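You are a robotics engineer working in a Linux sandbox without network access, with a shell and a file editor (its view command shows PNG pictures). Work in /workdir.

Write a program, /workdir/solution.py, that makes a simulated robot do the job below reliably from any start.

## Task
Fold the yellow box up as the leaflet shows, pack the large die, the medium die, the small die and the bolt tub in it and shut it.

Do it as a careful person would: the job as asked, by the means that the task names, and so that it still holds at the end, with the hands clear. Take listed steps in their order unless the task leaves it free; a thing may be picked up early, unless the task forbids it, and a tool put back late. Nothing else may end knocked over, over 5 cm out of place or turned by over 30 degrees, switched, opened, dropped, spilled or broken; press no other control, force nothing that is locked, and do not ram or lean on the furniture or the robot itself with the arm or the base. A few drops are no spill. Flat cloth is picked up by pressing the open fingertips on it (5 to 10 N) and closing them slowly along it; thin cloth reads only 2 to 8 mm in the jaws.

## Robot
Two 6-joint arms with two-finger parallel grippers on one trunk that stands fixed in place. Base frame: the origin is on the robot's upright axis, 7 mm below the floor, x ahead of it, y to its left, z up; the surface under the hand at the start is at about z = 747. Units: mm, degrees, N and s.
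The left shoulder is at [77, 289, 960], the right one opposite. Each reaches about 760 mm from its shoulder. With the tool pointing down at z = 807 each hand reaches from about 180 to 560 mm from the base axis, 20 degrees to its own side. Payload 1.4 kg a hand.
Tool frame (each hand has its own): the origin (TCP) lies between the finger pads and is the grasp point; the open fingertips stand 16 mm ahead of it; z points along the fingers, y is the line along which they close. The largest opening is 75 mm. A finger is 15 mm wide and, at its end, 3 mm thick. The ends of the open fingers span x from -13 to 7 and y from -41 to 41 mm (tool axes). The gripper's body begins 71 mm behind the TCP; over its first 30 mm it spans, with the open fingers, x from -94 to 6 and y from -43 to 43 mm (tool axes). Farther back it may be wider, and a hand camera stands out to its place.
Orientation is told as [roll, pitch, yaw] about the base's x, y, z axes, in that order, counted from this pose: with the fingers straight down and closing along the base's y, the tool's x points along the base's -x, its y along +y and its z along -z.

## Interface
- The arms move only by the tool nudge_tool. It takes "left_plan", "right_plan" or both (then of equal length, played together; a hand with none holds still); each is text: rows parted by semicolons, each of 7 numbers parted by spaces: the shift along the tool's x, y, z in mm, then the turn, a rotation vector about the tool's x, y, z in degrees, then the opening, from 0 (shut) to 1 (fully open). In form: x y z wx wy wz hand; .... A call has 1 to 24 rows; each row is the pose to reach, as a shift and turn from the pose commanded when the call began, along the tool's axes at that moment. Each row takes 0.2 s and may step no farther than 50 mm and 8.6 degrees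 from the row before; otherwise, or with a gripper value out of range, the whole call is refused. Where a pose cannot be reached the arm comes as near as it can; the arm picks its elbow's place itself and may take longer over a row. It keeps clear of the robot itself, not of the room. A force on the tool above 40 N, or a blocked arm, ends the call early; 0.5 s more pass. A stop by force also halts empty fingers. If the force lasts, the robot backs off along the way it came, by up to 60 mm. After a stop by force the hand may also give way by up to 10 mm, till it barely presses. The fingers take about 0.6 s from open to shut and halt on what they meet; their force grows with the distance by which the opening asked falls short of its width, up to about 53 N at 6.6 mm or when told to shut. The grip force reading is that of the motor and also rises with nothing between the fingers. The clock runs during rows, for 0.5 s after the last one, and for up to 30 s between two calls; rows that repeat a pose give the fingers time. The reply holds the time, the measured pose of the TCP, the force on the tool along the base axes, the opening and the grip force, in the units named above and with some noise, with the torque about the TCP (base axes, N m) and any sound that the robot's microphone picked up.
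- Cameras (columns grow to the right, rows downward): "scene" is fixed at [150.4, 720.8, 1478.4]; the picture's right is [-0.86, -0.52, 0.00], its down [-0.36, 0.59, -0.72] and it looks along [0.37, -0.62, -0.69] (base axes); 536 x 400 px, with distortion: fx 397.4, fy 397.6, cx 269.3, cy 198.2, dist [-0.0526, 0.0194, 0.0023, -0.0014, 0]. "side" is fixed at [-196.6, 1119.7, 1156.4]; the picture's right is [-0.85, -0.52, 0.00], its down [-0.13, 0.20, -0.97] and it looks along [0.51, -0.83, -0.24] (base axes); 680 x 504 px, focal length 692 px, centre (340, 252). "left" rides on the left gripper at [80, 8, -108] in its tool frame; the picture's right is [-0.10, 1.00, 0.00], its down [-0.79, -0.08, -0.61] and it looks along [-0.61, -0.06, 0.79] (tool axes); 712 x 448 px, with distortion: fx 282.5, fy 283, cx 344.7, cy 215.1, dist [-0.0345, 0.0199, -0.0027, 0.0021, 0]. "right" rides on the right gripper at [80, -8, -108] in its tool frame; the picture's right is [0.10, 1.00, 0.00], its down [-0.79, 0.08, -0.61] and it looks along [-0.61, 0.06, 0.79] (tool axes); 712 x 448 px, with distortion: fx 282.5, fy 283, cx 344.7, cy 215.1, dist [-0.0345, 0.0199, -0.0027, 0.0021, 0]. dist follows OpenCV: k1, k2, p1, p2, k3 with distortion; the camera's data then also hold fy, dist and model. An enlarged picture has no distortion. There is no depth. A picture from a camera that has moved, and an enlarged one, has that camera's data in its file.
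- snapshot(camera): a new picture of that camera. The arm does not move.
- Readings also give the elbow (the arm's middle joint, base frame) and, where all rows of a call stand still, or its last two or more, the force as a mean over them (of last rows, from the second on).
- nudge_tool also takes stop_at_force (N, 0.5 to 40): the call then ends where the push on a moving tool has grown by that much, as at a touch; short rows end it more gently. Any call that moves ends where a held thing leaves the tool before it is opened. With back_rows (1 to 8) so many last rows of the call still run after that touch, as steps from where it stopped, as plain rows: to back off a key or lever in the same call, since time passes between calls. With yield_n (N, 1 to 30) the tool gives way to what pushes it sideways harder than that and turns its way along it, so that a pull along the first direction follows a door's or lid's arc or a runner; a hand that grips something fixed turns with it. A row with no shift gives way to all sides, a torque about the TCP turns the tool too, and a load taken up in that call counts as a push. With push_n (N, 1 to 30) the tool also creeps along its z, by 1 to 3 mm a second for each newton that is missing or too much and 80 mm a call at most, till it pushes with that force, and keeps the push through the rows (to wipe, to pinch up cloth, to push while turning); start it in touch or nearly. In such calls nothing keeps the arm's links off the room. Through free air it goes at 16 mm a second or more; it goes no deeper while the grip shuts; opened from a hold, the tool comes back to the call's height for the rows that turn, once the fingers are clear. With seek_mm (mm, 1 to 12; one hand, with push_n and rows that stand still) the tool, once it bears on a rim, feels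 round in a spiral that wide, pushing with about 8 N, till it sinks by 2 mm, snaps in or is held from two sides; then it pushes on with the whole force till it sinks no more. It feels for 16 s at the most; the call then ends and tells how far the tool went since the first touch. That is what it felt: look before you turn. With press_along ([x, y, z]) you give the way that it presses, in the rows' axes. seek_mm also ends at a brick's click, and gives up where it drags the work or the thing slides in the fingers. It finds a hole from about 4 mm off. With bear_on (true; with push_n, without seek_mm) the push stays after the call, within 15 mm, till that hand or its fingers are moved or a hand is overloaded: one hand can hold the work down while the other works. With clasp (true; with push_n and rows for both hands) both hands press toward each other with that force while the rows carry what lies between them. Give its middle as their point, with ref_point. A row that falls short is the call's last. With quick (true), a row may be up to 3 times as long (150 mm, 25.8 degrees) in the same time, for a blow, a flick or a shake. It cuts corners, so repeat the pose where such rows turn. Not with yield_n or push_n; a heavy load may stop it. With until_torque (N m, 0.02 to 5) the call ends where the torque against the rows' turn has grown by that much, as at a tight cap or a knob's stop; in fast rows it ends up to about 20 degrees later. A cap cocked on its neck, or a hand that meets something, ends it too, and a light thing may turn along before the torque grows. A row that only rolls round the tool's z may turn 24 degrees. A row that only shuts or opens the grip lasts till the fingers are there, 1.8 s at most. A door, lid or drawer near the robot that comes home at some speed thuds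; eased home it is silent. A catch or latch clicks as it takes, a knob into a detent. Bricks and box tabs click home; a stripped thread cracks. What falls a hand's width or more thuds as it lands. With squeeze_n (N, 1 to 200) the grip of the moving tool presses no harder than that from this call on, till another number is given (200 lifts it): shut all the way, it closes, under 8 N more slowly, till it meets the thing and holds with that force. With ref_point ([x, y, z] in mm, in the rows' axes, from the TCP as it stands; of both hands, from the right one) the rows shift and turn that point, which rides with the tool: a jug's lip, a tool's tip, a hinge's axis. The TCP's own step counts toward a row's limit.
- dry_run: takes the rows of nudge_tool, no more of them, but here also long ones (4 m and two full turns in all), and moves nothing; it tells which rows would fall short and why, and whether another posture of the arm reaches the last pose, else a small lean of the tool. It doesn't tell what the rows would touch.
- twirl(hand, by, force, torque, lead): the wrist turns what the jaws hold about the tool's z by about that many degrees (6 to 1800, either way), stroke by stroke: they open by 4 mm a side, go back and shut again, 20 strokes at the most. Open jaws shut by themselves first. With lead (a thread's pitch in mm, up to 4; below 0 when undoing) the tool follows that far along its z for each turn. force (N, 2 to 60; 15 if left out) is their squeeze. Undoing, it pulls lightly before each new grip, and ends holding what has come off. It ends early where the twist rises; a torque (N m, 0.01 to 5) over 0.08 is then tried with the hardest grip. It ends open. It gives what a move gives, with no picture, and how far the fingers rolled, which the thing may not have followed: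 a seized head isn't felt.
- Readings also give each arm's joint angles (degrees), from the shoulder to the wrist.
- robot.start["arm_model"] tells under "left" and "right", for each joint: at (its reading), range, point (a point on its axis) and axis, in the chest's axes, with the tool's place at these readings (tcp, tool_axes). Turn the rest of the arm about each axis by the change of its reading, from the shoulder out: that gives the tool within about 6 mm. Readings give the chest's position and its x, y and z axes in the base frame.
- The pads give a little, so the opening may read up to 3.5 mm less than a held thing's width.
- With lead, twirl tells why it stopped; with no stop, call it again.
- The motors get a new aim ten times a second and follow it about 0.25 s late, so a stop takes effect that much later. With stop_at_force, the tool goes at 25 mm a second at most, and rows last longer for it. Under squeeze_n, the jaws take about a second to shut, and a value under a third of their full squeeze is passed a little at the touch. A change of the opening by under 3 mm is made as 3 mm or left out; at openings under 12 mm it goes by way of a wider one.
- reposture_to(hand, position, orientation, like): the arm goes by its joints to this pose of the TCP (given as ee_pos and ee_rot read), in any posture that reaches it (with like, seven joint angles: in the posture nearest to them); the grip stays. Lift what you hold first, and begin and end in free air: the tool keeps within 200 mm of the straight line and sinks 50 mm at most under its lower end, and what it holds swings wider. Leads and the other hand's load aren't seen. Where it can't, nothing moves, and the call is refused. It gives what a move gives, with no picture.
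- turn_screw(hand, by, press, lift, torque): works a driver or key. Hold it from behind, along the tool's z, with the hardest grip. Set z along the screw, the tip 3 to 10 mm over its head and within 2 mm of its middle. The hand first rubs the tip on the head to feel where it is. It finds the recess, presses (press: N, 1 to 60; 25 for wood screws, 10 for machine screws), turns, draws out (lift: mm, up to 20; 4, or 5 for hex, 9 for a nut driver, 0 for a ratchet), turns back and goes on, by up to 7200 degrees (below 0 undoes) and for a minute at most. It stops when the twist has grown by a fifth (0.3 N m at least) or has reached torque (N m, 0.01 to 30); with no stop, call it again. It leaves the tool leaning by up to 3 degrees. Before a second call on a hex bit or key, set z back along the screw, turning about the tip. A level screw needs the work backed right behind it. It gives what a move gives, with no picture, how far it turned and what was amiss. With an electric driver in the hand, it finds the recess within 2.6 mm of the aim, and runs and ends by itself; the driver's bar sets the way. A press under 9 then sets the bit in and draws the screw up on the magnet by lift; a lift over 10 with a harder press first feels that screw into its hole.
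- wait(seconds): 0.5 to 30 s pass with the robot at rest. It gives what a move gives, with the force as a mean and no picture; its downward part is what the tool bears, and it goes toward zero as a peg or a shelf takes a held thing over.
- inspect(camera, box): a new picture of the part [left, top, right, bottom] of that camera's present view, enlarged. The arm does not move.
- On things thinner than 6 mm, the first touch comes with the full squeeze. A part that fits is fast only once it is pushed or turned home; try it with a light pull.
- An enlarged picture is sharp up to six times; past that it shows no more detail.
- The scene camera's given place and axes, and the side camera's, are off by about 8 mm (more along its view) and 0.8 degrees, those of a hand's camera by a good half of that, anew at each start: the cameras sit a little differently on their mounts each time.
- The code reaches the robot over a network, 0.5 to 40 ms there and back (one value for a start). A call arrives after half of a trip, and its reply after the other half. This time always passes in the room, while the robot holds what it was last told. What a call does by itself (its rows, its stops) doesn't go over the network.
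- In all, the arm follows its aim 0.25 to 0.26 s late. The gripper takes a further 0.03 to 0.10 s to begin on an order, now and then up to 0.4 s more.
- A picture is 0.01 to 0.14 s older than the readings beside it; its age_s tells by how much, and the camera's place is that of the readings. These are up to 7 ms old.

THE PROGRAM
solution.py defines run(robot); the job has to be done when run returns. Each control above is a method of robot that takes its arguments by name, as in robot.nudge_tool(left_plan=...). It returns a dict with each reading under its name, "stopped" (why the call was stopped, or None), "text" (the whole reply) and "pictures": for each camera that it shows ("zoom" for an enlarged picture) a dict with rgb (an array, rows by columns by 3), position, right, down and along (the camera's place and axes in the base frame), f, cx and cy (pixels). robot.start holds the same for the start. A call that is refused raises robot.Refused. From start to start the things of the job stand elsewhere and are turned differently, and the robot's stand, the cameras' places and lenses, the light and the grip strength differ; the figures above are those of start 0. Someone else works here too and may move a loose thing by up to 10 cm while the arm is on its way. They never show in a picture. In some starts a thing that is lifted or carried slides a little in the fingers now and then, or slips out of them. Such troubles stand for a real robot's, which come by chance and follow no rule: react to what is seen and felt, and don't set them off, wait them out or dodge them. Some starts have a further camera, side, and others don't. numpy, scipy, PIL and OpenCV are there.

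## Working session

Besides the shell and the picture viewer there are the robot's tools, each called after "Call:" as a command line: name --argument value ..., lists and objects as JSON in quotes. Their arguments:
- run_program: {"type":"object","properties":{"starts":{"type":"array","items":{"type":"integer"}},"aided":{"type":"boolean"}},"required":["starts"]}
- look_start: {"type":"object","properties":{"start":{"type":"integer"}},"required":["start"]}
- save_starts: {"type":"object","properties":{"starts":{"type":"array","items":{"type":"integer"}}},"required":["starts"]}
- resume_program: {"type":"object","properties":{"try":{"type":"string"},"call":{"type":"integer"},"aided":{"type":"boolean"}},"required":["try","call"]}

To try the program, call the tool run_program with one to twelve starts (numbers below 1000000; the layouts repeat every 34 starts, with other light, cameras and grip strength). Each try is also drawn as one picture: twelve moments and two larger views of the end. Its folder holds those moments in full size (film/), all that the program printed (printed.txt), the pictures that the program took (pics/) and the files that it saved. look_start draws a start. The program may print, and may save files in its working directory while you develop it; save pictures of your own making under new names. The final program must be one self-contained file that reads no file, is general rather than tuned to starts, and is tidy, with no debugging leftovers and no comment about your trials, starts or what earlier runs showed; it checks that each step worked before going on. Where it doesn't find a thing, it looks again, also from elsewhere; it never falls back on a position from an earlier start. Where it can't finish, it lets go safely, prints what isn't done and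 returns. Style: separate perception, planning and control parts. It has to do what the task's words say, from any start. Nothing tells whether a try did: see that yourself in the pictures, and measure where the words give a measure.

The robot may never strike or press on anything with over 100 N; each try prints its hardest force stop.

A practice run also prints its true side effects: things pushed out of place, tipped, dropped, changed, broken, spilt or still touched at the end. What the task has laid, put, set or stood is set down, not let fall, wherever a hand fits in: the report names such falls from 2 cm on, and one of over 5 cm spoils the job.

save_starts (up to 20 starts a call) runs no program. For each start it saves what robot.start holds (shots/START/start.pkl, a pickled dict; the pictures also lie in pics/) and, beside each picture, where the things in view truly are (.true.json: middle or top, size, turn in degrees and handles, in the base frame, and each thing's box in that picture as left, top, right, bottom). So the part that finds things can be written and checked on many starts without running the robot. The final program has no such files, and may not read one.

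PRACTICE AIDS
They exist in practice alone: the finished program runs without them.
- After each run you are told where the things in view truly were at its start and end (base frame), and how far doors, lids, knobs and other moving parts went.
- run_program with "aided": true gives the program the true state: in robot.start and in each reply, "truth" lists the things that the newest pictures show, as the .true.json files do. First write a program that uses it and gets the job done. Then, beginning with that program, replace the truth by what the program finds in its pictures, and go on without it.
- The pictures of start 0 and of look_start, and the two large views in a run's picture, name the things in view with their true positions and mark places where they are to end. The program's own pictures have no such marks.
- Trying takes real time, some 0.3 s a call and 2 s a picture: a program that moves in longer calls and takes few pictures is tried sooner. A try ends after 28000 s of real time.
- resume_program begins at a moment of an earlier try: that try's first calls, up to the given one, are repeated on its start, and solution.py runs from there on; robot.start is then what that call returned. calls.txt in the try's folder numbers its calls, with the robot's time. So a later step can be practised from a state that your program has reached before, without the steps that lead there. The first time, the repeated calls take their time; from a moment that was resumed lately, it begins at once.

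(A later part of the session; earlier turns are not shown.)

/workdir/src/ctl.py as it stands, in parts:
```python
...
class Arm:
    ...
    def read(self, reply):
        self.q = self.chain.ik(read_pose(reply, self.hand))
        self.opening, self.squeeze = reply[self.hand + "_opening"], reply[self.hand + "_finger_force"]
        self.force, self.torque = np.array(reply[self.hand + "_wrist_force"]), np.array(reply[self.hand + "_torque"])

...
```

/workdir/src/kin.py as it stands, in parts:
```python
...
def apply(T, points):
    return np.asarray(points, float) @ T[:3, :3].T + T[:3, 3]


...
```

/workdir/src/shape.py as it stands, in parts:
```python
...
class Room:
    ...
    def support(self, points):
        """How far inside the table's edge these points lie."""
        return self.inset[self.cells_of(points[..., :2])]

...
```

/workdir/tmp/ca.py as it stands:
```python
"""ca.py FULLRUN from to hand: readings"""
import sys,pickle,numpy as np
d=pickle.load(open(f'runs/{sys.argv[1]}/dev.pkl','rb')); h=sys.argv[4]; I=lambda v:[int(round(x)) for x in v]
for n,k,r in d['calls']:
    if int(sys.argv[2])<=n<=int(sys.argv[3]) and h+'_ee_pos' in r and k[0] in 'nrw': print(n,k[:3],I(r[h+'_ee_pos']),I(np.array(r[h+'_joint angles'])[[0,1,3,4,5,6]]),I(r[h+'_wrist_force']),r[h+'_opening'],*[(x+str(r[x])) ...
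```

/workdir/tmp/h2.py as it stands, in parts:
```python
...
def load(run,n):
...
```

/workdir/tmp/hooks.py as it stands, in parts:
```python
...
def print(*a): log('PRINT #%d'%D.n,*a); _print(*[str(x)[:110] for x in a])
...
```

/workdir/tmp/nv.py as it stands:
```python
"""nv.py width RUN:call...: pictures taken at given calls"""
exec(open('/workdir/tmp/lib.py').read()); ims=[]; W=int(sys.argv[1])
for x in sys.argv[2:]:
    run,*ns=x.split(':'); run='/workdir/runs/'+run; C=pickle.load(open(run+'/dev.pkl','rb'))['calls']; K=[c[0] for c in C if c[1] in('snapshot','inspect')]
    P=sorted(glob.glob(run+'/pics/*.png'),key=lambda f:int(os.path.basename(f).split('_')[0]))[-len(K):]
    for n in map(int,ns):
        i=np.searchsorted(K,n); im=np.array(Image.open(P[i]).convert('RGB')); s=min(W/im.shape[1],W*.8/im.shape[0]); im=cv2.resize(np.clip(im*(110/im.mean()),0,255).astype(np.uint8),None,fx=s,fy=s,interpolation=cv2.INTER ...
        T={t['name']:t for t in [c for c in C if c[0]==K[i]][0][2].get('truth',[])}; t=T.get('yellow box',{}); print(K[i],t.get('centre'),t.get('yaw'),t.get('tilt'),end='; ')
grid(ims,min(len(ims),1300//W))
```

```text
truly, parts that move: yellow box left side turns from 90 (shut) to 0 (open) degrees: -0 at the start, -0 to 140.2 on the way, 89.7 at the end; yellow box left front ear turns from 90 (shut) to 0 (open) degrees: -0 at the start, -10.9 to 160 on the way, 89.6 at the end; yellow box front wall turns from 90 (shut) to 0 (open) degrees: -0 at the start, -7.2 to 90.8 on the way, 89.4 at the end; yellow box wall top turns from 90 (shut) to 0 (open) degrees: 0 at the start, -0.3 to 96.6 on the way, 89.1 at the end; yellow box inner wall turns from 90 (shut) to 0 (open) degrees: 0 at the start, 0 to 101.4 on the way, 90 at the end; yellow box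 left back ear turns from 90 (shut) to 0 (open) degrees: 0 at the start, -10.9 to 164.1 on the way, 89.7 at the end; yellow box back wall turns from 90 (shut) to 0 (open) degrees: -0 at the start, -1 to 90.6 on the way, 87.6 at the end; yellow box right side turns from 90 (shut) to 0 (open) degrees: 0 at the start, 0 to 141.6 on the way, 89.7 at the end
The box is folded, packed and shut.

start 625: the program ran to its end; ended at 1872 s after 834 calls; force stops 1, the hardest at 58 N; side effects: none; picture: runs/157_start625/film.png
truly, at the start (base frame, mm): yellow box middle [417.0, 155.0, 733.0], turned 13.0 degrees; large die middle [668.0, -132.0, 748.0], turned 3.0 degrees; yellow box inside top [417.0, 157.0, 734.0], turned 13.0 degrees; medium die middle [345.0, -42.0, 746.0], turned -28.0 degrees; small die middle [493.0, -58.0, 745.0], turned 35.0 degrees; bolt tub middle [525.0, -204.0, 747.0], turned 76.0 degrees; yellow box left side middle [310.0, 130.0, 733.0], turned to 0.0 degrees (shut 90.0, open 0.0); yellow box left front ear middle [331.0, 36.0, 733.0], turned to -0.0 degrees (shut 90.0, open 0.0); yellow box left back ear middle [288.0, 223.0, 733.0], turned to 0.0 degrees (shut 90.0, open 0.0); yellow box front wall middle [439.0, 62.0, 733.0], turned to -0.0 degrees (shut 90.0, open 0.0); yellow box wall top middle [445.0, 35.0, 733.0], turned to -0.0 degrees (shut 90.0, open 0.0); yellow box back wall middle [396.0, 249.0, 733.0], turned to -0.0 degrees (shut 90.0, open 0.0); yellow box inner wall middle [451.0, 9.0, 733.0], turned to 0.0 degrees (shut 90.0, open 0.0); yellow box left lid wing middle [278.0, 317.0, 733.0], turned to 0.0 degrees (shut 90.0, open 0.0); yellow box right side middle [525.0, 180.0, 733.0],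 turned to 0.0 degrees (shut 90.0, open 0.0); yellow box lid middle [376.0, 337.0, 733.0], turned to -0.0 degrees (shut 90.0, open 0.0)
truly, at the end (base frame, mm): yellow box middle [340.0, 103.0, 733.0], turned -20.0 degrees; large die middle [380.0, 110.0, 751.0], turned 24.0 degrees; yellow box inside top [340.0, 105.0, 734.0], turned -20.0 degrees; medium die middle [312.0, 142.0, 749.0], turned 44.0 degrees; small die middle [363.0, 65.0, 748.0], turned 76.0 degrees; bolt tub middle [296.0, 90.0, 750.0], turned 148.0 degrees; yellow box left back ear middle [308.0, 188.0, 757.0], turned to 90.0 degrees (shut 90.0, open 0.0); yellow box left lid wing middle [266.0, 136.0, 760.0], turned to 95.3 degrees (shut 90.0, open 0.0); yellow box back wall middle [365.0, 171.0, 757.0], turned to 87.6 degrees (shut 90.0, open 0.0); yellow box left side middle [259.0, 133.0, 757.0], turned to 89.7 degrees (shut 90.0, open 0.0); yellow box lid middle [342.0, 110.0, 778.0], turned to 95.2 degrees (shut 90.0, open 0.0); yellow box right back ear middle [419.0, 146.0, 757.0], turned to 89.9 degrees (shut 90.0, open 0.0); yellow box left front ear middle [262.0, 59.0, 757.0], turned to 89.6 degrees (shut 90.0, open 0.0); yellow box wall top middle [316.0, 39.0, 781.0], turned to 90.8 degrees (shut 90.0, open 0.0); yellow box lid flap middle [319.0, 47.0, 755.0], turned to 84.4 degrees (shut 90.0, open 0.0); yellow box inner wall middle [317.0, 42.0, 757.0], turned to 88.4 degrees (shut 90.0, open 0.0)
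truly, parts that move: yellow box left side turns from 90 (shut) to 0 (open) degrees: 0 at the start, 0 to 143.4 on the way, 89.7 at the end; yellow box left front ear turns from 90 (shut) to 0 (open) degrees: -0 at the start, -16.7 to 159.6 on the way, 89.6 at the end; yellow box left back ear turns from 90 (shut) to 0 (open) degrees: 0 at the start, -16.7 to 164.5 on the way, 90 at the end; yellow box front wall turns from 90 (shut) to 0 (open) degrees: -0 at the start, -5.2 to 90.5 on the way, 89.4 at the end; yellow box wall top turns from 90 (shut) to 0 (open) degrees: -0 at the start, -0.3 to 97.6 on the way, 90.8 at the end; yellow box back wall turns from 90 (shut) to 0 (open) degrees: -0 at the start, -0.8 to 90.7 on the way, 87.6 at the end; yellow box inner wall turns from 90 (shut) to 0 (open) degrees: 0 at the start, -1.2 to 110.3 on the way, 88.4 at the end; yellow box left lid wing turns from 90 (shut) to 0 (open) degrees: 0 at the start, 0 to 164.5 on the way, 95.3 at the end
Trying again: stopped in row 10 (right hand): the force on the tool passed its limit at 58 N (the readings are from after th
The box is folded, packed and shut.

start 626: the program ran to its end; ended at 529 s after 234 calls; force stops 0; side effects: none; picture: runs/157_start626/film.png
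truly, at the start (base frame, mm): yellow box middle [510.0, 215.0, 741.0], turned 10.0 degrees; large die middle [585.0, -47.0, 756.0], turned -90.0 degrees; yellow box inside top [509.0, 217.0, 742.0], turned 10.0 degrees; medium die middle [713.0, -37.0, 754.0], turned 5.0 degrees; small die middle [416.0, -11.0, 753.0], turned 124.0 degrees; bolt tub middle [679.0, -103.0, 755.0], turned -176.0 degrees; yellow box left side middle [400.0, 196.0, 741.0], turned to 0.0 degrees (shut 90.0, open 0.0); yellow box left front ear middle [417.0, 100.0, 741.0], turned to -0.0 degrees (shut 90.0, open 0.0); yellow box left back ear middle [384.0, 290.0, 741.0], turned to 0.0 degrees (shut 90.0, open 0.0); yellow box front wall middle [526.0, 121.0, 741.0], turned to -0.0 degrees (shut 90.0, open 0.0); yellow box wall top middle [530.0, 94.0, 741.0], turned to -0.0 degrees (shut 90.0, open 0.0); yellow box inner wall middle [535.0, 67.0, 741.0], turned to 0.0 degrees (shut 90.0, open 0.0); yellow box back wall middle [493.0, 309.0, 741.0], turned to -0.0 degrees (shut 90.0, open 0.0); yellow box left lid wing middle [379.0, 384.0, 741.0], turned to 0.0 degrees (shut 90.0, open 0.0); yellow box lid middle [478.0, 399.0, 741.0], turned to -0.0 degrees (shut 90.0, open 0.0); yellow box right side middle [619.0, 234.0, 741.0], turned to 0.0 degrees (shut 90.0, open 0.0)
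truly, at the end (base frame, mm): yellow box middle [413.0, -25.0, 72.0], turned 30.0 degrees; large die middle [585.0, -47.0, 756.0], turned -90.0 degrees; yellow box inside top [412.0, -23.0, 73.0], turned 30.0 degrees; medium die middle [713.0, -37.0, 754.0], turned 5.0 degrees; small die middle [438.0, -87.0, 753.0], turned 122.0 degrees; bolt tub middle [679.0, -103.0, 755.0], turned -176.0 degrees
truly, parts that move: yellow box left side turns from 90 (shut) to 0 (open) degrees: 0 at the start, 0 to 116.9 on the way, 57.9 at the end; yellow box left front ear turns from 90 (shut) to 0 (open) degrees: -0 at the start, -0 to -0 on the way, -0 at the end; yellow box left back ear turns from 90 (shut) to 0 (open) degrees: 0 at the start, 0 to 0 on the way, -0 at the end; yellow box front wall turns from 90 (shut) to 0 (open) degrees: -0 at the start, -0 to 0.2 on the way, 0.1 at the end; yellow box wall top turns from 90 (shut) to 0 (open) degrees: -0 at the start, -0 to -0 on the way, -0 at the end; yellow box inner wall turns from 90 (shut) to 0 (open) degrees: 0 at the start, 0 to 0 on the way, -0 at the end; yellow box back wall turns from 90 (shut) to 0 (open) degrees: -0 at the start, -0.2 to 0.1 on the way, -0 at the end; yellow box left lid wing turns from 90 (shut) to 0 (open) degrees: 0 at the start, 0 to 0 on the way, 0 at the end
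Not done: folding the box, packing the box, shutting the box (the box is not to be seen on the table)

start 627: the program ran to its end; ended at 1907 s after 875 calls; force stops 0; side effects: none; picture: runs/157_start627/film.png
truly, at the start (base frame, mm): yellow box middle [523.0, 274.0, 744.0], turned 31.0 degrees; large die middle [581.0, -31.0, 759.0], turned 170.0 degrees; yellow box inside top [522.0, 276.0, 746.0], turned 31.0 degrees; medium die middle [512.0, 8.0, 758.0], turned -153.0 degrees; small die middle [642.0, 41.0, 757.0], turned 154.0 degrees; bolt tub middle [646.0, -69.0, 758.0], turned 177.0 degrees; yellow box left back ear middle [379.0, 298.0, 744.0], turned to 0.0 degrees (shut 90.0, open 0.0); yellow box left side middle [428.0, 217.0, 744.0], turned to 0.0 degrees (shut 90.0, open 0.0); yellow box left lid wing middle [339.0, 384.0, 744.0], turned to 0.0 degrees (shut 90.0, open 0.0); yellow box back wall middle [473.0, 356.0, 744.0], turned to -0.0 degrees (shut 90.0, open 0.0); yellow box left front ear middle [479.0, 134.0, 744.0], turned to -0.0 degrees (shut 90.0, open 0.0); yellow box lid middle [426.0, 434.0, 744.0], turned to -0.0 degrees (shut 90.0, open 0.0); yellow box front wall middle [573.0, 192.0, 744.0], turned to -0.0 degrees (shut 90.0, open 0.0); yellow box lid flap middle [382.0, 507.0, 744.0], turned to 0.0 degrees (shut 90.0, open 0.0); yellow box wall top middle [587.0, 169.0, 744.0], turned to -0.0 degrees (shut 90.0, open 0.0); yellow box right back ear middle [568.0, 413.0, 744.0], turned to 0.0 degrees (shut 90.0, open 0.0)
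truly, at the end (base frame, mm): yellow box middle [424.0, 26.0, 744.0], turned -1.0 degrees; large die middle [458.0, 53.0, 762.0], turned -170.0 degrees; yellow box inside top [424.0, 28.0, 746.0], turned -1.0 degrees; medium die middle [387.0, 53.0, 761.0], turned 175.0 degrees; small die middle [457.0, 12.0, 760.0], turned 94.0 degrees; bolt tub middle [385.0, 4.0, 761.0], turned -114.0 degrees; yellow box left back ear middle [365.0, 95.0, 768.0], turned to 89.7 degrees (shut 90.0, open 0.0); yellow box back wall middle [424.0, 98.0, 768.0], turned to 87.5 degrees (shut 90.0, open 0.0); yellow box left lid wing middle [343.0, 31.0, 772.0], turned to 93.3 degrees (shut 90.0, open 0.0); yellow box left side middle [337.0, 27.0, 768.0], turned to 90.1 degrees (shut 90.0, open 0.0); yellow box left front ear middle [366.0, -42.0, 768.0], turned to 89.6 degrees (shut 90.0, open 0.0); yellow box right back ear middle [483.0, 94.0, 768.0], turned to 89.6 degrees (shut 90.0, open 0.0); yellow box wall top middle [423.0, -43.0, 792.0], turned to 87.4 degrees (shut 90.0, open 0.0); yellow box lid middle [424.0, 33.0, 790.0], turned to 94.3 degrees (shut 90.0, open 0.0); yellow box front wall middle [423.0, -46.0, 768.0], turned to 89.4 degrees (shut 90.0, open 0.0); yellow box inner wall middle [423.0, -39.0, 769.0], turned to 91.8 degrees (shut 90.0, open 0.0)
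truly, parts that move: yellow box left back ear turns from 90 (shut) to 0 (open) degrees: 0 at the start, -7.5 to 165.1 on the way, 89.7 at the end; yellow box left side turns from 90 (shut) to 0 (open) degrees: 0 at the start, 0 to 136.8 on the way, 90.1 at the end; yellow box left lid wing turns from 90 (shut) to 0 (open) degrees: 0 at the start, 0 to 161.9 on the way, 93.3 at the end; yellow box back wall turns from 90 (shut) to 0 (open) degrees: -0 at the start, -1.7 to 90.6 on the way, 87.5 at the end; yellow box left front ear turns from 90 (shut) to 0 (open) degrees: -0 at the start, -7.6 to 159.4 on the way, 89.6 at the end; yellow box lid turns from 90 (shut) to 0 (open) degrees: -0 at the start, -0.1 to 95.1 on the way, 94.3 at the end; yellow box front wall turns from 90 (shut) to 0 (open) degrees: -0 at the start, -6.5 to 91.4 on the way, 89.4 at the end; yellow box lid flap turns from 90 (shut) to 0 (open) degrees: 0 at the start, 0 to 116.6 on the way, 85.4 at the end
The box is folded, packed and shut.

start 628: the program ran to its end; ended at 1977 s after 892 calls; force stops 2, the hardest at 54 N; side effects: none; picture: runs/157_start628/film.png
truly, at the start (base frame, mm): yellow box middle [480.0, 136.0, 743.0], turned 22.0 degrees; large die middle [538.0, -173.0, 758.0], turned 32.0 degrees; yellow box inside top [479.0, 137.0, 745.0], turned 22.0 degrees; medium die middle [655.0, -109.0, 757.0], turned -105.0 degrees; small die middle [435.0, -94.0, 756.0], turned 44.0 degrees; bolt tub middle [553.0, -85.0, 757.0], turned -140.0 degrees; yellow box left back ear middle [342.0, 183.0, 743.0], turned to 0.0 degrees (shut 90.0, open 0.0); yellow box left side middle [377.0, 95.0, 743.0], turned to -0.0 degrees (shut 90.0, open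 0.0); yellow box left lid wing middle [317.0, 275.0, 743.0], turned to 0.0 degrees (shut 90.0, open 0.0); yellow box back wall middle [445.0, 225.0, 743.0], turned to -0.0 degrees (shut 90.0, open 0.0); yellow box lid middle [411.0, 309.0, 743.0], turned to -0.0 degrees (shut 90.0, open 0.0); yellow box left front ear middle [413.0, 4.0, 743.0], turned to -0.0 degrees (shut 90.0, open 0.0); yellow box front wall middle [515.0, 47.0, 743.0], turned to -0.0 degrees (shut 90.0, open 0.0); yellow box lid flap middle [380.0, 389.0, 743.0], turned to 0.0 degrees (shut 90.0, open 0.0); yellow box wall top middle [526.0, 21.0, 743.0], turned to -0.0 degrees (shut 90.0, open 0.0); yellow box right back ear middle [548.0, 265.0, 743.0], turned to 0.0 degrees (shut 90.0, open 0.0)
truly, at the end (base frame, mm): yellow box middle [416.0, 19.0, 743.0], turned 20.0 degrees; large die middle [373.0, 31.0, 761.0], turned -111.0 degrees; yellow box inside top [415.0, 20.0, 745.0], turned 20.0 degrees; medium die middle [443.0, 61.0, 760.0], turned -75.0 degrees; small die middle [459.0, 8.0, 759.0], turned -137.0 degrees; bolt tub middle [389.0, -21.0, 760.0], turned -51.0 degrees; yellow box back wall middle [391.0, 87.0, 767.0], turned to 87.6 degrees (shut 90.0, open 0.0); yellow box left back ear middle [337.0, 63.0, 766.0], turned to 90.0 degrees (shut 90.0, open 0.0); yellow box left front ear middle [385.0, -65.0, 766.0], turned to 89.6 degrees (shut 90.0, open 0.0); yellow box right back ear middle [449.0, 103.0, 767.0], turned to 89.6 degrees (shut 90.0, open 0.0); yellow box wall top middle [439.0, -46.0, 791.0], turned to 91.0 degrees (shut 90.0, open 0.0); yellow box left side middle [335.0, -10.0, 767.0], turned to 91.4 degrees (shut 90.0, open 0.0); yellow box front wall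 middle [440.0, -49.0, 767.0], turned to 89.4 degrees (shut 90.0, open 0.0); yellow box inner wall middle [437.0, -42.0, 767.0], turned to 88.1 degrees (shut 90.0, open 0.0); yellow box left lid wing middle [339.0, -4.0, 770.0], turned to 96.4 degrees (shut 90.0, open 0.0); yellow box lid middle [413.0, 25.0, 788.0], turned to 94.7 degrees (shut 90.0, open 0.0)
truly, parts that move: yellow box left back ear turns from 90 (shut) to 0 (open) degrees: 0 at the start, -17.1 to 164.9 on the way, 90 at the end; yellow box left side turns from 90 (shut) to 0 (open) degrees: -0 at the start, -0 to 142.6 on the way, 91.4 at the end; yellow box left lid wing turns from 90 (shut) to 0 (open) degrees: 0 at the start, 0 to 164.8 on the way, 96.4 at the end; yellow box back wall turns from 90 (shut) to 0 (open) degrees: -0 at the start, -2 to 90.6 on the way, 87.6 at the end; yellow box lid turns from 90 (shut) to 0 (open) degrees: -0 at the start, -0.4 to 95.2 on the way, 94.7 at the end; yellow box left front ear turns from 90 (shut) to 0 (open) degrees: -0 at the start, -17.1 to 159.2 on the way, 89.6 at the end; yellow box front wall turns from 90 (shut) to 0 (open) degrees: -0 at the start, -5.6 to 90.6 on the way, 89.4 at the end; yellow box lid flap turns from 90 (shut) to 0 (open) degrees: 0 at the start, 0 to 114.4 on the way, 84.9 at the end
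Trying again: stopped in row 3 (left hand): the force on the tool passed its limit at 50 N (the readings are from after the 
Trying again: stopped in row 3 (left hand): the force on the tool passed its limit at 54 N (the readings are from after the 
Trying again: the small die is not in the hand
Trying again: something is in the right hand's way
The box is folded, packed and shut.

start 629: the program ran to its end; ended at 1840 s after 909 calls; force stops 1, the hardest at 42 N; side effects: none; picture: runs/157_start629/film.png
truly, at the start (base frame, mm): yellow box middle [513.0, 164.0, 743.0], turned 16.0 degrees; large die middle [590.0, -175.0, 758.0], turned 0.0 degrees; yellow box inside top [513.0, 165.0, 744.0], turned 16.0 degrees; medium die middle [452.0, -169.0, 756.0], turned -93.0 degrees; small die middle [339.0, -41.0, 755.0], turned 27.0 degrees; bolt tub middle [511.0, -126.0, 757.0], turned 94.0 degrees; yellow box left side middle [407.0, 133.0, 743.0], turned to 0.0 degrees (shut 90.0, open 0.0); yellow box left back ear middle [380.0, 224.0, 743.0], turned to 0.0 degrees (shut 90.0, open 0.0); yellow box left front ear middle [434.0, 39.0, 743.0], turned to -0.0 degrees (shut 90.0, open 0.0); yellow box left lid wing middle [364.0, 317.0, 743.0], turned to 0.0 degrees (shut 90.0, open 0.0); yellow box back wall middle [486.0, 256.0, 743.0], turned to -0.0 degrees (shut 90.0, open 0.0); yellow box front wall middle [540.0, 72.0, 743.0], turned to -0.0 degrees (shut 90.0, open 0.0); yellow box lid middle [461.0, 342.0, 743.0], turned to -0.0 degrees (shut 90.0, open 0.0); yellow box wall top middle [547.0, 45.0, 743.0], turned to -0.0 degrees (shut 90.0, open 0.0); yellow box inner wall middle [555.0, 19.0, 743.0], turned to 0.0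 degrees (shut 90.0, open 0.0); yellow box lid flap middle [437.0, 425.0, 743.0], turned to 0.0 degrees (shut 90.0, open 0.0)
truly, at the end (base frame, mm): yellow box middle [457.0, -15.0, 743.0], turned 9.0 degrees; large die middle [483.0, 6.0, 761.0], turned 69.0 degrees; yellow box inside top [456.0, -13.0, 744.0], turned 9.0 degrees; medium die middle [412.0, 6.0, 759.0], turned -113.0 degrees; small die middle [422.0, -48.0, 758.0], turned -12.0 degrees; bolt tub middle [499.0, -37.0, 760.0], turned 105.0 degrees; yellow box left front ear middle [410.0, -91.0, 767.0], turned to 89.6 degrees (shut 90.0, open 0.0); yellow box wall top middle [467.0, -83.0, 791.0], turned to 91.6 degrees (shut 90.0, open 0.0); yellow box front wall middle [467.0, -86.0, 767.0], turned to 89.4 degrees (shut 90.0, open 0.0); yellow box inner wall middle [466.0, -79.0, 767.0], turned to 87.5 degrees (shut 90.0, open 0.0); yellow box lid flap middle [466.0, -75.0, 765.0], turned to 84.5 degrees (shut 90.0, open 0.0); yellow box left back ear middle [388.0, 43.0, 767.0], turned to 90.2 degrees (shut 90.0, open 0.0); yellow box left side middle [371.0, -28.0, 767.0], turned to 89.7 degrees (shut 90.0, open 0.0); yellow box left lid wing middle [376.0, -22.0, 769.0], turned to 94.0 degrees (shut 90.0, open 0.0); yellow box back wall middle [446.0, 57.0, 767.0], turned to 87.7 degrees (shut 90.0, open 0.0); yellow box right front ear middle [524.0, -74.0, 767.0], turned to 89.6 degrees (shut 90.0, open 0.0)
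truly, parts that move: yellow box left side turns from 90 (shut) to 0 (open) degrees: 0 at the start, 0 to 146.3 on the way, 89.7 at the end; yellow box left back ear turns from 90 (shut) to 0 (open) degrees: 0 at the start, -24.2 to 164.9 on the way, 90.2 at the end; yellow box left front ear turns from 90 (shut) to 0 (open) degrees: -0 at the start, -24.1 to 159 on the way, 89.6 at the end; yellow box left lid wing turns from 90 (shut) to 0 (open) degrees: 0 at the start, 0 to 160.3 on the way, 94 at the end; yellow box back wall turns from 90 (shut) to 0 (open) degrees: -0 at the start, -1.3 to 90.6 on the way, 87.7 at the end; yellow box front wall turns from 90 (shut) to 0 (open) degrees: -0 at the start, -5.2 to 90.9 on the way, 89.4 at the end; yellow box lid turns from 90 (shut) to 0 (open) degrees: -0 at the start, -0.7 to 95.2 on the way, 95.1 at the end; yellow box wall top turns from 90 (shut) to 0 (open) degrees: -0 at the start, -1.6 to 97.8 on the way, 91.6 at the end
Trying again: stopped in row 3 (left hand): the force on the tool passed its limit at 42 N (the readings are from after the 
The box is folded, packed and shut.

start 630: the program ran to its end; ended at 1673 s after 821 calls; force stops 0; side effects: none; picture: runs/157_start630/film.png
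truly, at the start (base frame, mm): yellow box middle [355.0, 148.0, 736.0], turned 47.0 degrees; large die middle [649.0, 32.0, 751.0], turned -70.0 degrees; yellow box inside top [353.0, 150.0, 738.0], turned 47.0 degrees; medium die middle [337.0, -116.0, 750.0], turned -81.0 degrees; small die middle [467.0, -157.0, 749.0], turned 137.0 degrees; bolt tub middle [489.0, -19.0, 750.0], turned 4.0 degrees; yellow box back wall middle [284.0, 214.0, 736.0], turned to -0.0 degrees (shut 90.0, open 0.0); yellow box right side middle [430.0, 230.0, 736.0], turned to 0.0 degrees (shut 90.0, open 0.0); yellow box left front ear middle [351.0, 1.0, 736.0], turned to -0.0 degrees (shut 90.0, open 0.0); yellow box right back ear middle [360.0, 294.0, 736.0], turned to 0.0 degrees (shut 90.0, open 0.0); yellow box front wall middle [425.0, 83.0, 736.0], turned to -0.0 degrees (shut 90.0, open 0.0); yellow box left side middle [279.0, 67.0, 736.0], turned to 0.0 degrees (shut 90.0, open 0.0); yellow box wall top middle [445.0, 65.0, 736.0], turned to -0.0 degrees (shut 90.0, open 0.0); yellow box right front ear middle [501.0, 163.0, 736.0], turned to -0.0 degrees (shut 90.0, open 0.0); yellow box left back ear middle [210.0, 132.0, 736.0], turned to 0.0 degrees (shut 90.0, open 0.0); die box leaflet middle [511.0, 359.0, 868.0], turned -51.0 degrees
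truly, at the end (base frame, mm): yellow box middle [427.0, 2.0, 736.0], turned 27.0 degrees; large die middle [470.0, 1.0, 754.0], turned -81.0 degrees; yellow box inside top [427.0, 4.0, 738.0], turned 27.0 degrees; medium die middle [447.0, 49.0, 753.0], turned -163.0 degrees; small die middle [380.0, 12.0, 752.0], turned 76.0 degrees; bolt tub middle [403.0, -35.0, 753.0], turned -147.0 degrees; die box leaflet middle [511.0, 359.0, 868.0], turned -51.0 degrees; caddy middle [-14.0, 561.0, 748.0], turned -51.0 degrees; yellow box left front ear middle [407.0, -85.0, 761.0], turned to 89.6 degrees (shut 90.0, open 0.0); yellow box back wall middle [395.0, 67.0, 761.0], turned to 87.6 degrees (shut 90.0, open 0.0); yellow box right back ear middle [450.0, 90.0, 761.0], turned to 90.1 degrees (shut 90.0, open 0.0); yellow box left back ear middle [343.0, 36.0, 761.0], turned to 90.4 degrees (shut 90.0, open 0.0); yellow box left side middle [350.0, -37.0, 761.0], turned to 89.7 degrees (shut 90.0, open 0.0); yellow box left lid wing middle [353.0, -30.0, 763.0], turned to 94.4 degrees (shut 90.0, open 0.0); caddy leaflet middle [157.0, 815.0, 868.0], turned -51.0 degrees; yellow box wall top middle [458.0, -59.0, 784.0], turned to 92.5 degrees (shut 90.0, open 0.0)
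truly, parts that move: yellow box back wall turns from 90 (shut) to 0 (open) degrees: -0 at the start, -1.2 to 90.6 on the way, 87.6 at the end; yellow box right side turns from 90 (shut) to 0 (open) degrees: 0 at the start, 0 to 147.2 on the way, 89.7 at the end; yellow box left front ear turns from 90 (shut) to 0 (open) degrees: -0 at the start, -23.3 to 159.4 on the way, 89.6 at the end; yellow box right back ear turns from 90 (shut) to 0 (open) degrees: 0 at the start, -24.3 to 164.1 on the way, 90.1 at the end; yellow box front wall turns from 90 (shut) to 0 (open) degrees: -0 at the start, -6.1 to 92.1 on the way, 89.4 at the end; yellow box left side turns from 90 (shut) to 0 (open) degrees: 0 at the start, 0 to 147.1 on the way, 89.7 at the end; yellow box wall top turns from 90 (shut) to 0 (open) degrees: -0 at the start, -0.3 to 98.4 on the way, 92.5 at the end; yellow box right front ear turns from 90 (shut) to 0 (open) degrees: -0 at the start, -24.2 to 145.4 on the way, 89.6 at the end
Trying again: the right hand falls 8 mm short of its path
The box is folded, packed and shut.
```

```bash
cd /workdir; cat > tmp/rs.py <<'E'
"""rs.py RUN: roll summary (S stuck / r rolling: height/opening, pinches)"""
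import sys,re,glob
for d in sorted(glob.glob(f'runs/{sys.argv[1]}_*')):
    L=open(d+'/dev.txt').read().splitlines(); o=[]
    for l in L:
        if 'stuck#' in l or 'rolling#' in l: v=re.findall(r'-?\d+\.\d*',l.split('tip')[1]); o.append(('S' if 'stuck' in l else 'r')+'%.0f/%.0f'%(float(v[2]),float(v[6])))
    print(d[5:],*o,'pinches',sum('pinched#' in l for l in L),L[-1])
E
python tmp/rs.py 157
```

```text
157_start612 S44/37 r17/50 pinches 3 END #851 t=1805 wall 1919
157_start617 r21/39 pinches 3 END #892 t=1840 wall 1958
157_start619 r12/41 pinches 2 END #764 t=1656 wall 1749
157_start622 S44/38 r20/51 pinches 3 END #847 t=1712 wall 1851
157_start623 S46/44 r18/51 pinches 3 END #1131 t=2311 wall 2348
157_start624 r12/41 pinches 3 END #812 t=1619 wall 1794
157_start625 S46/39 r15/50 pinches 4 END #834 t=1872 wall 2150
157_start626 pinches 0 END #234 t=528 wall 574
157_start627 S50/40 r20/51 pinches 5 END #875 t=1907 wall 1989
157_start628 S45/40 r12/50 pinches 3 END #892 t=1977 wall 2062
157_start629 r22/41 pinches 3 END #909 t=1840 wall 1981
157_start630 S45/37 r25/50 pinches 6 END #821 t=1673 wall 1785
```

```bash
cd /workdir; cut -c1-150 runs/157_start626/dev.txt | grep -v "find#\|mount" | head -34; for r in 612 617 623 625 628 629; do awk -v r=$r '/^#[0-9]+ t=/{t=$0} /^ +[a-z]+#[0-9]+ tip/{n=$1} /^ +\[.*passed its limit/{print r, $1, substr(t,1,60), n}' runs/157_start$r/dev.txt; done
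```

```text
survey #54 t=77 wall 94 13 rms [0.7 0.8 1.  0.1 0.1 0.1] ['scene'] [515.2 216.3 736.4] 9
#60 t=93/116 near_side l (0, 1, 10) 
  see#76 (515,216,9) ns=15 agree 0.99/430
#83 t=150/173 near_side l (0, 1, 10) 
  see#93 (515,216,9) ns=24 agree 0.99/421
#98 t=187/207 near_side l (0, 1, 10) 
  see#109 (516,216,9) ns=30 agree 0.99/549
#115 t=228/243 near_side l (0, 1, 10) 
  see#125 (515,216,9) ns=58 agree 0.98/369
#130 t=266 carry l to (400,180,10)
   settle#136 l [11.6, 8.7, 2.7, 2.5, 1.6]
  see#143 (397,181,10)  agree 0.98/527
#143 t=302/322 far_side l (0, 1, 0) 
  see#156 (396,182,10) fs=10 agree 0.99/564
#156 t=338/355 far_side l (0, 1, 0) 
  see#168 (392,182,9) fs=23 agree 0.98/556
#168 t=361/377 far_side l (0, 1, 0) 
   settle#172 l [4.3, 4.6, 5.7]
  see#179 (388,181,9) fs=29 agree 0.96/548 moved 4/1
#179 t=382/398 far_side l (0, 1, 0) 
  see#191 (385,181,9) fs=37 agree 0.96/537 TRUE top=-0 inner=-0 SEEN top=3 inner=1
#191 t=405/423 near_side l (0, -1, 0) 
   [196] thud 
  see#201 (373,299,4) ns=81 agree 0.02/9 moved 118/4 POSE OFF 324.0/25.0 tilt 13
  see#207 (258,315,50) ns=48 agree 0.02/14 moved 185/42 POSE OFF 372.3/21.1 tilt 13
  examined#207 top=3 ns=48 nbe=-3 fs=37
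  see#218 (385,181,44) ns=48 agree 0.00/0 moved 184/5 POSE OFF 205.9/14.3 tilt 13
  examined#218 top=3 ns=48 nbe=-3 fs=37
  see#227 (255,51,39) ns=70 agree 0.00/0 moved 184/40 POSE OFF 176.2/9.3 tilt 13
  examined#227 top=3 ns=70 nbe=-3 fs=37
PRINT #230 Not done: folding the box, packing the box, shutting the box (the box is not to be seen on the table)
END #234 t=528 wall 574
612 [97] #89 t=152/184 near_side l (-40, 1, 20)  
612 [133] #124 t=228/251 near_side l (0, 1, 20)  
617 [196] #190 t=356/403 far_side l (0, -1, 0)  
623 [448] #435 t=880/953 front r (-15, -1, 20) pin [ 0. 42.] tilt 30 
625 [675] #670 t=1557/1894 back l (0, 1, 12) pin [  0. -10.] tilt 20 pushed#647
628 [507] #500 t=1103/1230 near_wing l (184, -1, -10)  pinched#427
628 [539] #529 t=1165/1281 near_wing l (200, -1, -10)  pinched#427
629 [184] #178 t=346/376 far_side l (40, -1, 0)  
```

```bash
cd /workdir; python tmp/ca.py 157_start626 187 199 left | cut -c1-110; sed -n '/^def raised/,/^def lookouts/p' src/ways.py; for x in "612 93 97" "617 193 196" "628 504 507" "629 181 184"; do set -- $x; echo $1; python tmp/ca.py 157_start$1 $2 $3 left | cut -c1-100; done; python tmp/nv.py 430 157_start626:190:191:200
```

```text
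187 nud [462, 202, 754] [27, 38, 126, -17, 113, -55] [5, 3, 21] 39.6 
188 nud [464, 200, 812] [18, 46, 79, 56, 88, -59] [-8, 2, 0] 74.5 
189 nud [476, 198, 815] [18, 49, 73, 60, 88, -60] [-6, 3, 0] 74.5 
192 nud [293, 171, 825] [33, 18, 120, 44, 86, -43] [4, -2, -2] 74.5 
193 nud [293, 170, 796] [33, 23, 122, 38, 86, -43] [0, 0, 2] 74.5 
194 nud [292, 171, 796] [33, 23, 122, 38, 86, -44] [1, 1, -2] 74.5 
195 nud [292, 172, 797] [33, 23, 122, 38, 86, -44] [0, 1, -4] 74.5 
196 nud [257, 178, 731] [33, 34, 128, 28, 82, -44] [0, 0, 3] 74.5 
197 nud [267, 178, 726] [33, 36, 126, 27, 83, -45] [-4, 1, 2] 53.6 
198 nud [316, 170, 735] [22, 62, 82, 72, 69, -62] [-13, -2, 11] 13.3 
199 nud [294, 170, 816] [34, 19, 122, 40, 88, -42] [4, -2, -1] 74.9 
612
93 nud [398, 138, 792] [11, 32, 118, 26, 70, 100] [0, 0, -3] 73.0 
94 nud [390, 138, 762] [10, 36, 119, 21, 69, 101] [0, 0, 23] 73.0 
95 nud [396, 138, 761] [10, 37, 118, 22, 69, 100] [-4, 2, 27] 64.3 
96 nud [405, 141, 770] [8, 68, 65, 85, 64, 95] [-5, 0, 20] 38.4 
97 nud [416, 140, 770] [8, 70, 61, 85, 64, 93] [2, 2, 6] 31.4 stopped in row 3 (left hand): the forc
617
193 nud [449, 112, 801] [20, 39, 94, 42, 89, 98] [-2, 2, -2] 74.9 
194 nud [444, 114, 751] [20, 45, 97, 34, 89, 97] [1, 0, 30] 74.9 
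195 nud [435, 116, 752] [20, 44, 98, 35, 89, 97] [1, 0, 27] 52.5 
196 nud [425, 116, 755] [23, 33, 139, -28, 97, 99] [1, 1, 1] 22.6 stopped in row 24 (left hand): the
628
504 nud [419, 295, 754] [11, 34, 121, 23, 98, -107] [1, -2, 25] 74.5 
505 nud [424, 292, 754] [12, 34, 120, 23, 98, -107] [-5, 0, 27] 67.0 
506 nud [431, 286, 759] [16, 66, 66, 83, 107, -99] [-14, 6, 26] 34.0 
507 nud [431, 289, 766] [16, 66, 66, 84, 107, -95] [-2, -1, 6] 32.5 stopped in row 3 (left hand): th
629
181 nud [513, 196, 753] [8, 55, 76, 52, 90, 107] [-2, 1, 29] 74.9 
182 nud [504, 194, 755] [8, 55, 76, 53, 90, 107] [2, 0, 26] 55.1 
183 nud [477, 192, 748] [14, 36, 128, -12, 104, 108] [-4, 2, 27] 27.8 
184 nud [488, 190, 751] [15, 37, 129, -18, 105, 110] [2, 1, 2] 8.1 stopped in row 3 (left hand): the
190 [380.0, 179.0, 741.0] 9.0 0; 191 [380.0, 179.0, 741.0] 9.0 0; 200 [413.0, -25.0, 72.0] 30.0 13; 
```

View /workdir/tmp/m.png

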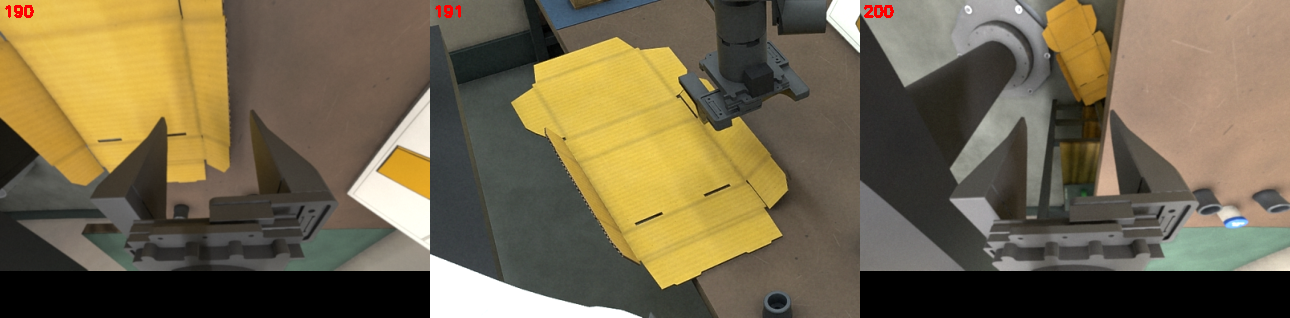

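```bash
cd /workdir; cat src/table.py; grep -n -B1 -A3 "support" src/plan.py src/ways.py | cut -c1-170; sed -n '/^def bending/,/^def ear_grip/p' src/ways.py; cat tmp/h2.py | cut -c1-200; cat tmp/rm.py | cut -c1-220
```

```text
LEAFLET_HEIGHT, CLUTTER_HEIGHT = 300.0, 45.0


def tint(colours):
    """Two hue measures and the brightness of colours, each in units of what a table top varies by."""
    logs = np.log(colours + 6)
    return np.stack([logs[..., 0] - logs[..., 1], logs[..., 1] - logs[..., 2], logs.mean(-1)], -1) / [0.035, 0.045, 0.25]


def table_tint(view, box):
    """The commonest tint round the box, or None if the view shows too little of that."""
    cells = np.dstack([Room.CELLS, np.full(Room.CELLS.shape[:2], box.pose[2, 3])])[::2, ::2].reshape(-1, 3)
    away = cKDTree(box.points()[::3, :2]).query(cells[:, :2], distance_upper_bound=130)[0]
    colours = sample(view.smooth, view.project(cells[(away > 15) & (away < 120) & view.sees(cells)]))
    tints = tint(colours[(yellowness(colours) < card_threshold(view)) & (colours[:, 0] > 1.12 * colours[:, 2]) & (colours[:, 2] < 165)])
    return commonest(tints, 2) if len(tints) >= 30 else None


def disc(radius):
    size = 2 * int(radius / Room.CELL) + 1
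    return cv2.getStructuringElement(cv2.MORPH_ELLIPSE, (size, size))


def morphed(mask, operation, radius):
    return cv2.morphologyEx(mask.astype(np.uint8), operation, disc(radius)) > 0


def hull_of(mask):
    hull = np.zeros(mask.shape, np.uint8)
    if mask.any():
        cv2.fillConvexPoly(hull, cv2.convexHull(np.argwhere(mask)[:, ::-1].astype(np.int32)), 1)
    return hull > 0


def table_edge(evidence, middle, heading):
    """Where the evidence for table drops most on the way from its middle: by how much, and the cells on this side of it."""
    bins = np.clip((Room.CELLS - middle) @ [cosd(heading), sind(heading)] / Room.CELL, 0, 150).astype(int)
    drops = np.convolve(np.bincount(bins.ravel(), evidence.ravel(), 151)[1:-1], [-1, -2, -3, -4, 4, 3, 2, 1], "valid")
    return drops.max(), bins < drops.argmax() + 5


def within_corner(evidence, middle):
    """The cells inside the table's near edge and its right edge, which meet squarely."""
    corners = ([table_edge(evidence, middle, heading + turn) for heading in (180, -90)] for turn in range(-30, 60))
    near, right = max(corners, key=lambda edges: edges[0][0] + edges[1][0])
    return near[1] & right[1]


def map_room(views, box):
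    """Maps the table round the flat blank. What shows pale is a leaflet, and past the table's sides clutter may stand."""
    level = box.pose[2, 3]
    cells = np.dstack([Room.CELLS, np.full(Room.CELLS.shape[:2], level)])
    blank = cKDTree(box.points()[:, :2]).query(Room.CELLS, distance_upper_bound=30)[0]
    bare, pale, other = (np.zeros(blank.shape, int) for _ in range(3))
    for view in views:
        usual = table_tint(view, box)
        if usual is None:
            continue
        colours, seen = sample(view.smooth, view.project(cells)), view.sees(cells)
        unlike = cv2.blur(tint(colours) - usual, (2, 2))
        like = morphed(seen & (np.linalg.norm(unlike, axis=-1) < 2.8), cv2.MORPH_OPEN, 7)
        bare += like
        pale += morphed(seen & (unlike[..., 2] > 1.8) & (colours.min(-1) > 0.68 * colours.max(-1)), cv2.MORPH_OPEN, 7)
        other += seen & ~like
    labels = cv2.connectedComponents(((bare > 0) | (blank < 12)).astype(np.uint8), connectivity=4)[1]
    bare = (bare > 0) & (labels == labels[np.unravel_index(blank.argmin(), blank.shape)]) & (3 * bare >= other)
    table = hull_of(morphed(bare, cv2.MORPH_OPEN, 13) | (np.linalg.norm(Room.CELLS - box.pose[:2, 3], axis=-1) < 60))
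    sheets = morphed(morphed(pale > 0, cv2.MORPH_CLOSE, 50) & ~bare & (blank > 8), cv2.MORPH_OPEN, 32)
    evidence = np.where(bare, 1.0, -1.0 * (other > 0)) * (blank > 8) * ~sheets
    corner = within_corner(evidence, box.pose[:2, 3])
    table &= corner
    fixtures = np.minimum(3 * Room.CELL * distance_transform_edt(morphed(sheets & corner, cv2.MORPH_OPEN, 32)), LEAFLET_HEIGHT)
    clutter = ~morphed(table, cv2.MORPH_DILATE, 30) & (blank > 25) & (apply(inv(box.pose), cells)[..., 1] > 250)
    return Room(level, table, np.maximum(fixtures, clutter * CLUTTER_HEIGHT))
src/ways.py-233-    def of_way(self, way):
src/ways.py:234:        overhang = np.minimum(shortfall(self.room.support(placed(self.box_poses, way.presses)), 18, 8), [60, 4][:len(way.presses)])
src/ways.py-235-        return way.cost + np.max([self.of_pose(way.arm, key) for key in way.keys], 0) + overhang.sum(1) + self.setbacks
src/ways.py-236-
src/ways.py-237-    def of_move(self, move):
--
src/ways.py-247-    q = arm.angles(box.pose @ poses)
src/ways.py:248:    cost = move.pins.cost + shortfall(room.support(apply(box.pose, tip_of(poses))), 25, 8)
src/ways.py-249-    hovers = box.pose @ poses @ pose(p=(0, 0, -60))
src/ways.py-250-    cost += np.maximum(rough_cost(room, arm, box.pose @ poses), rough_cost(room, arm, hovers))
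src/ways.py-251-    work = way.arm.angles(box.pose @ way.keys)
--
src/ways.py-296-    bearing = np.array([(0, 0, 0), (0, -60, 0), (30, 170, 0), (70, body[:, 1].min(), 0), (60, body[:, 1].max(), 0)])
src/ways.py:297:    gap_now, support_now = room.distance(apply(box.pose, body)).min(), room.support(apply(box.pose, bearing))
src/ways.py-298-    for share in (1, 0.75, 0.5, 0.25):
src/ways.py-299-        poses = np.array([level_pose(*place) for place in start + share * (ends - start)]).reshape(-1, 4, 4)
src/ways.py-300-        free = room.distance(placed(poses, body)).min(1) >= min(16, gap_now - 3 + 12 * share)
src/ways.py:301:        ends = ends[free & (room.support(placed(poses, bearing)) >= np.minimum([58, 30, 20, 0, 0], support_now - 6)).all(1)]
src/ways.py-302-    return np.array([level_pose(*place) for place in [start, *ends]])
src/ways.py-303-
src/ways.py-304-
def bending(arms, name, steepest):
    """Ways to bend a panel that stands at up to this angle; a low one may be begun with less lean where the reach is short."""
    ways, alongs = [], (200, 184, 216) if "wing" in name else (0, -40, 40)
    for (hinge, cost), arm, lean in product(hinges(name, alongs, SLANTS), arms, (35, 28) if steepest <= STEEP else [35]):
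        keys = [((-20, 50), 0, -37), ((-20, 0), -7, -37), ((-20, 0), lean, -30), ((-foothold_for(name, steepest), 0), lean, -30)]
        ways.append(Way(arm, [hinge.hand(*key) for key in keys], JAWS, cost + 35 - lean,
                        [hinge.point(-20), hinge.point(LENGTHS[name] + 4)], hinge=hinge, lean=lean))
    return Move(ways)


def springs_back_to(angle):
    return 0.61 * angle - 8


def ear_grip(name, side, angle, heading, flip):
"""h2.py RUN call: loads a checkpoint as bench b (offline)"""
exec(open('/workdir/tmp/lib.py').read()); import zlib,time
def load(run,n):
    d=pickle.load(open(glob.glob(f'/workdir/runs/{run}/dev.pkl')[0],'rb')); S=pickle.loads(zlib.decompress(d['states'][n])); st=S['start']
    for p in st['pictures'].values(): p['rgb']=np.zeros(p['rgb'],np.uint8)
    b=Bench(type('R',(),dict(start=st)))
    for a,x in zip(b.rig.arms,S['arms']): x.pop('chain'); a.__dict__.update(x)
    b.room=Room(*S['room'][0]); b.room.items=[Item(n) for n in ITEM_PROFILES]
    for i,x in zip(b.room.items,S['room'][1]): i.place=x['place']
    b.box=Box(*S['box']); b.rests=S['rests']; b.eyes.corrections=S['corr']; return b,d
"""rm.py RUN...: room maps, recomputed"""
__name__='x'; exec(open('/workdir/tmp/tt.py').read()); ims=[]
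for r in sorted(sum((glob.glob('/workdir/runs/'+a+'*') for a in sys.argv[1:]),[])):
    records(r); o=[o for o in DEV[r]['obs'] if 'survey' in o][-1]; V=views_of(r,o,'survey'); room=map_room(V,Box(o['pose'])); v=[v for v in V if v.width==536][0]
    cells=np.dstack([Room.CELLS,np.full(Room.CELLS.shape[:2],room.level)]); im=np.clip(sample(v.smooth,v.project(cells))*1.5*v.sees(cells)[...,None],0,255).astype(np.uint8)
    im[(room.inset>0)&(room.inset<7)]=(0,255,0); f=room.field[...,0]; im[(f>0)&(f<6)]=(255,0,0); ims.append(cv2.resize(im[::-1,::-1],None,fx=1.15,fy=1.15))
grid(ims,4)
```

```bash
cd /workdir; python tmp/rm.py 157_start626 157_start612 157_start627 157_start629; grep -n -A3 "^def shortfall" src/*.py; sed -n '/^def berths/,/^def /p;' src/ways.py | head -12 | cut -c1-170; cat > tmp/q.py <<'E'
exec(open('tmp/h2.py').read())
b,d=load('157_start626',191)
print([(x,b.room.support(apply(b.box.pose,np.array([[x,0,0.]]))).round()[0]) for x in (0,-30,-66,-86,-138)])
E
python tmp/q.py
```

```text
src/plan.py:17:def shortfall(value, least, scale):
src/plan.py-18-    """A cost that is nil down to the least value wanted and grows steeply below it."""
src/plan.py-19-    return (np.maximum(least - value, 0) / scale) ** 4
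src/plan.py-20-
def berths(room, box):
    """Poses to which the box can be slid past the things on the table, and where the table bears it."""
    start = np.array([*box.pose[:3, 3], yaw_of(box.pose)])
    ends = np.array(list(product(range(310, 540, 15), range(-60, 330, 20), [start[2]], range(-40, 61, 10))))
    body = apply(inv(box.pose), box.points())[::7]
    bearing = np.array([(0, 0, 0), (0, -60, 0), (30, 170, 0), (70, body[:, 1].min(), 0), (60, body[:, 1].max(), 0)])
    gap_now, support_now = room.distance(apply(box.pose, body)).min(), room.support(apply(box.pose, bearing))
    for share in (1, 0.75, 0.5, 0.25):
        poses = np.array([level_pose(*place) for place in start + share * (ends - start)]).reshape(-1, 4, 4)
        free = room.distance(placed(poses, body)).min(1) >= min(16, gap_now - 3 + 12 * share)
        ends = ends[free & (room.support(placed(poses, bearing)) >= np.minimum([58, 30, 20, 0, 0], support_now - 6)).all(1)]
    return np.array([level_pose(*place) for place in [start, *ends]])
[(0, np.float64(255.0)), (-30, np.float64(229.0)), (-66, np.float64(204.0)), (-86, np.float64(187.0)), (-138, np.float64(141.0))]
```

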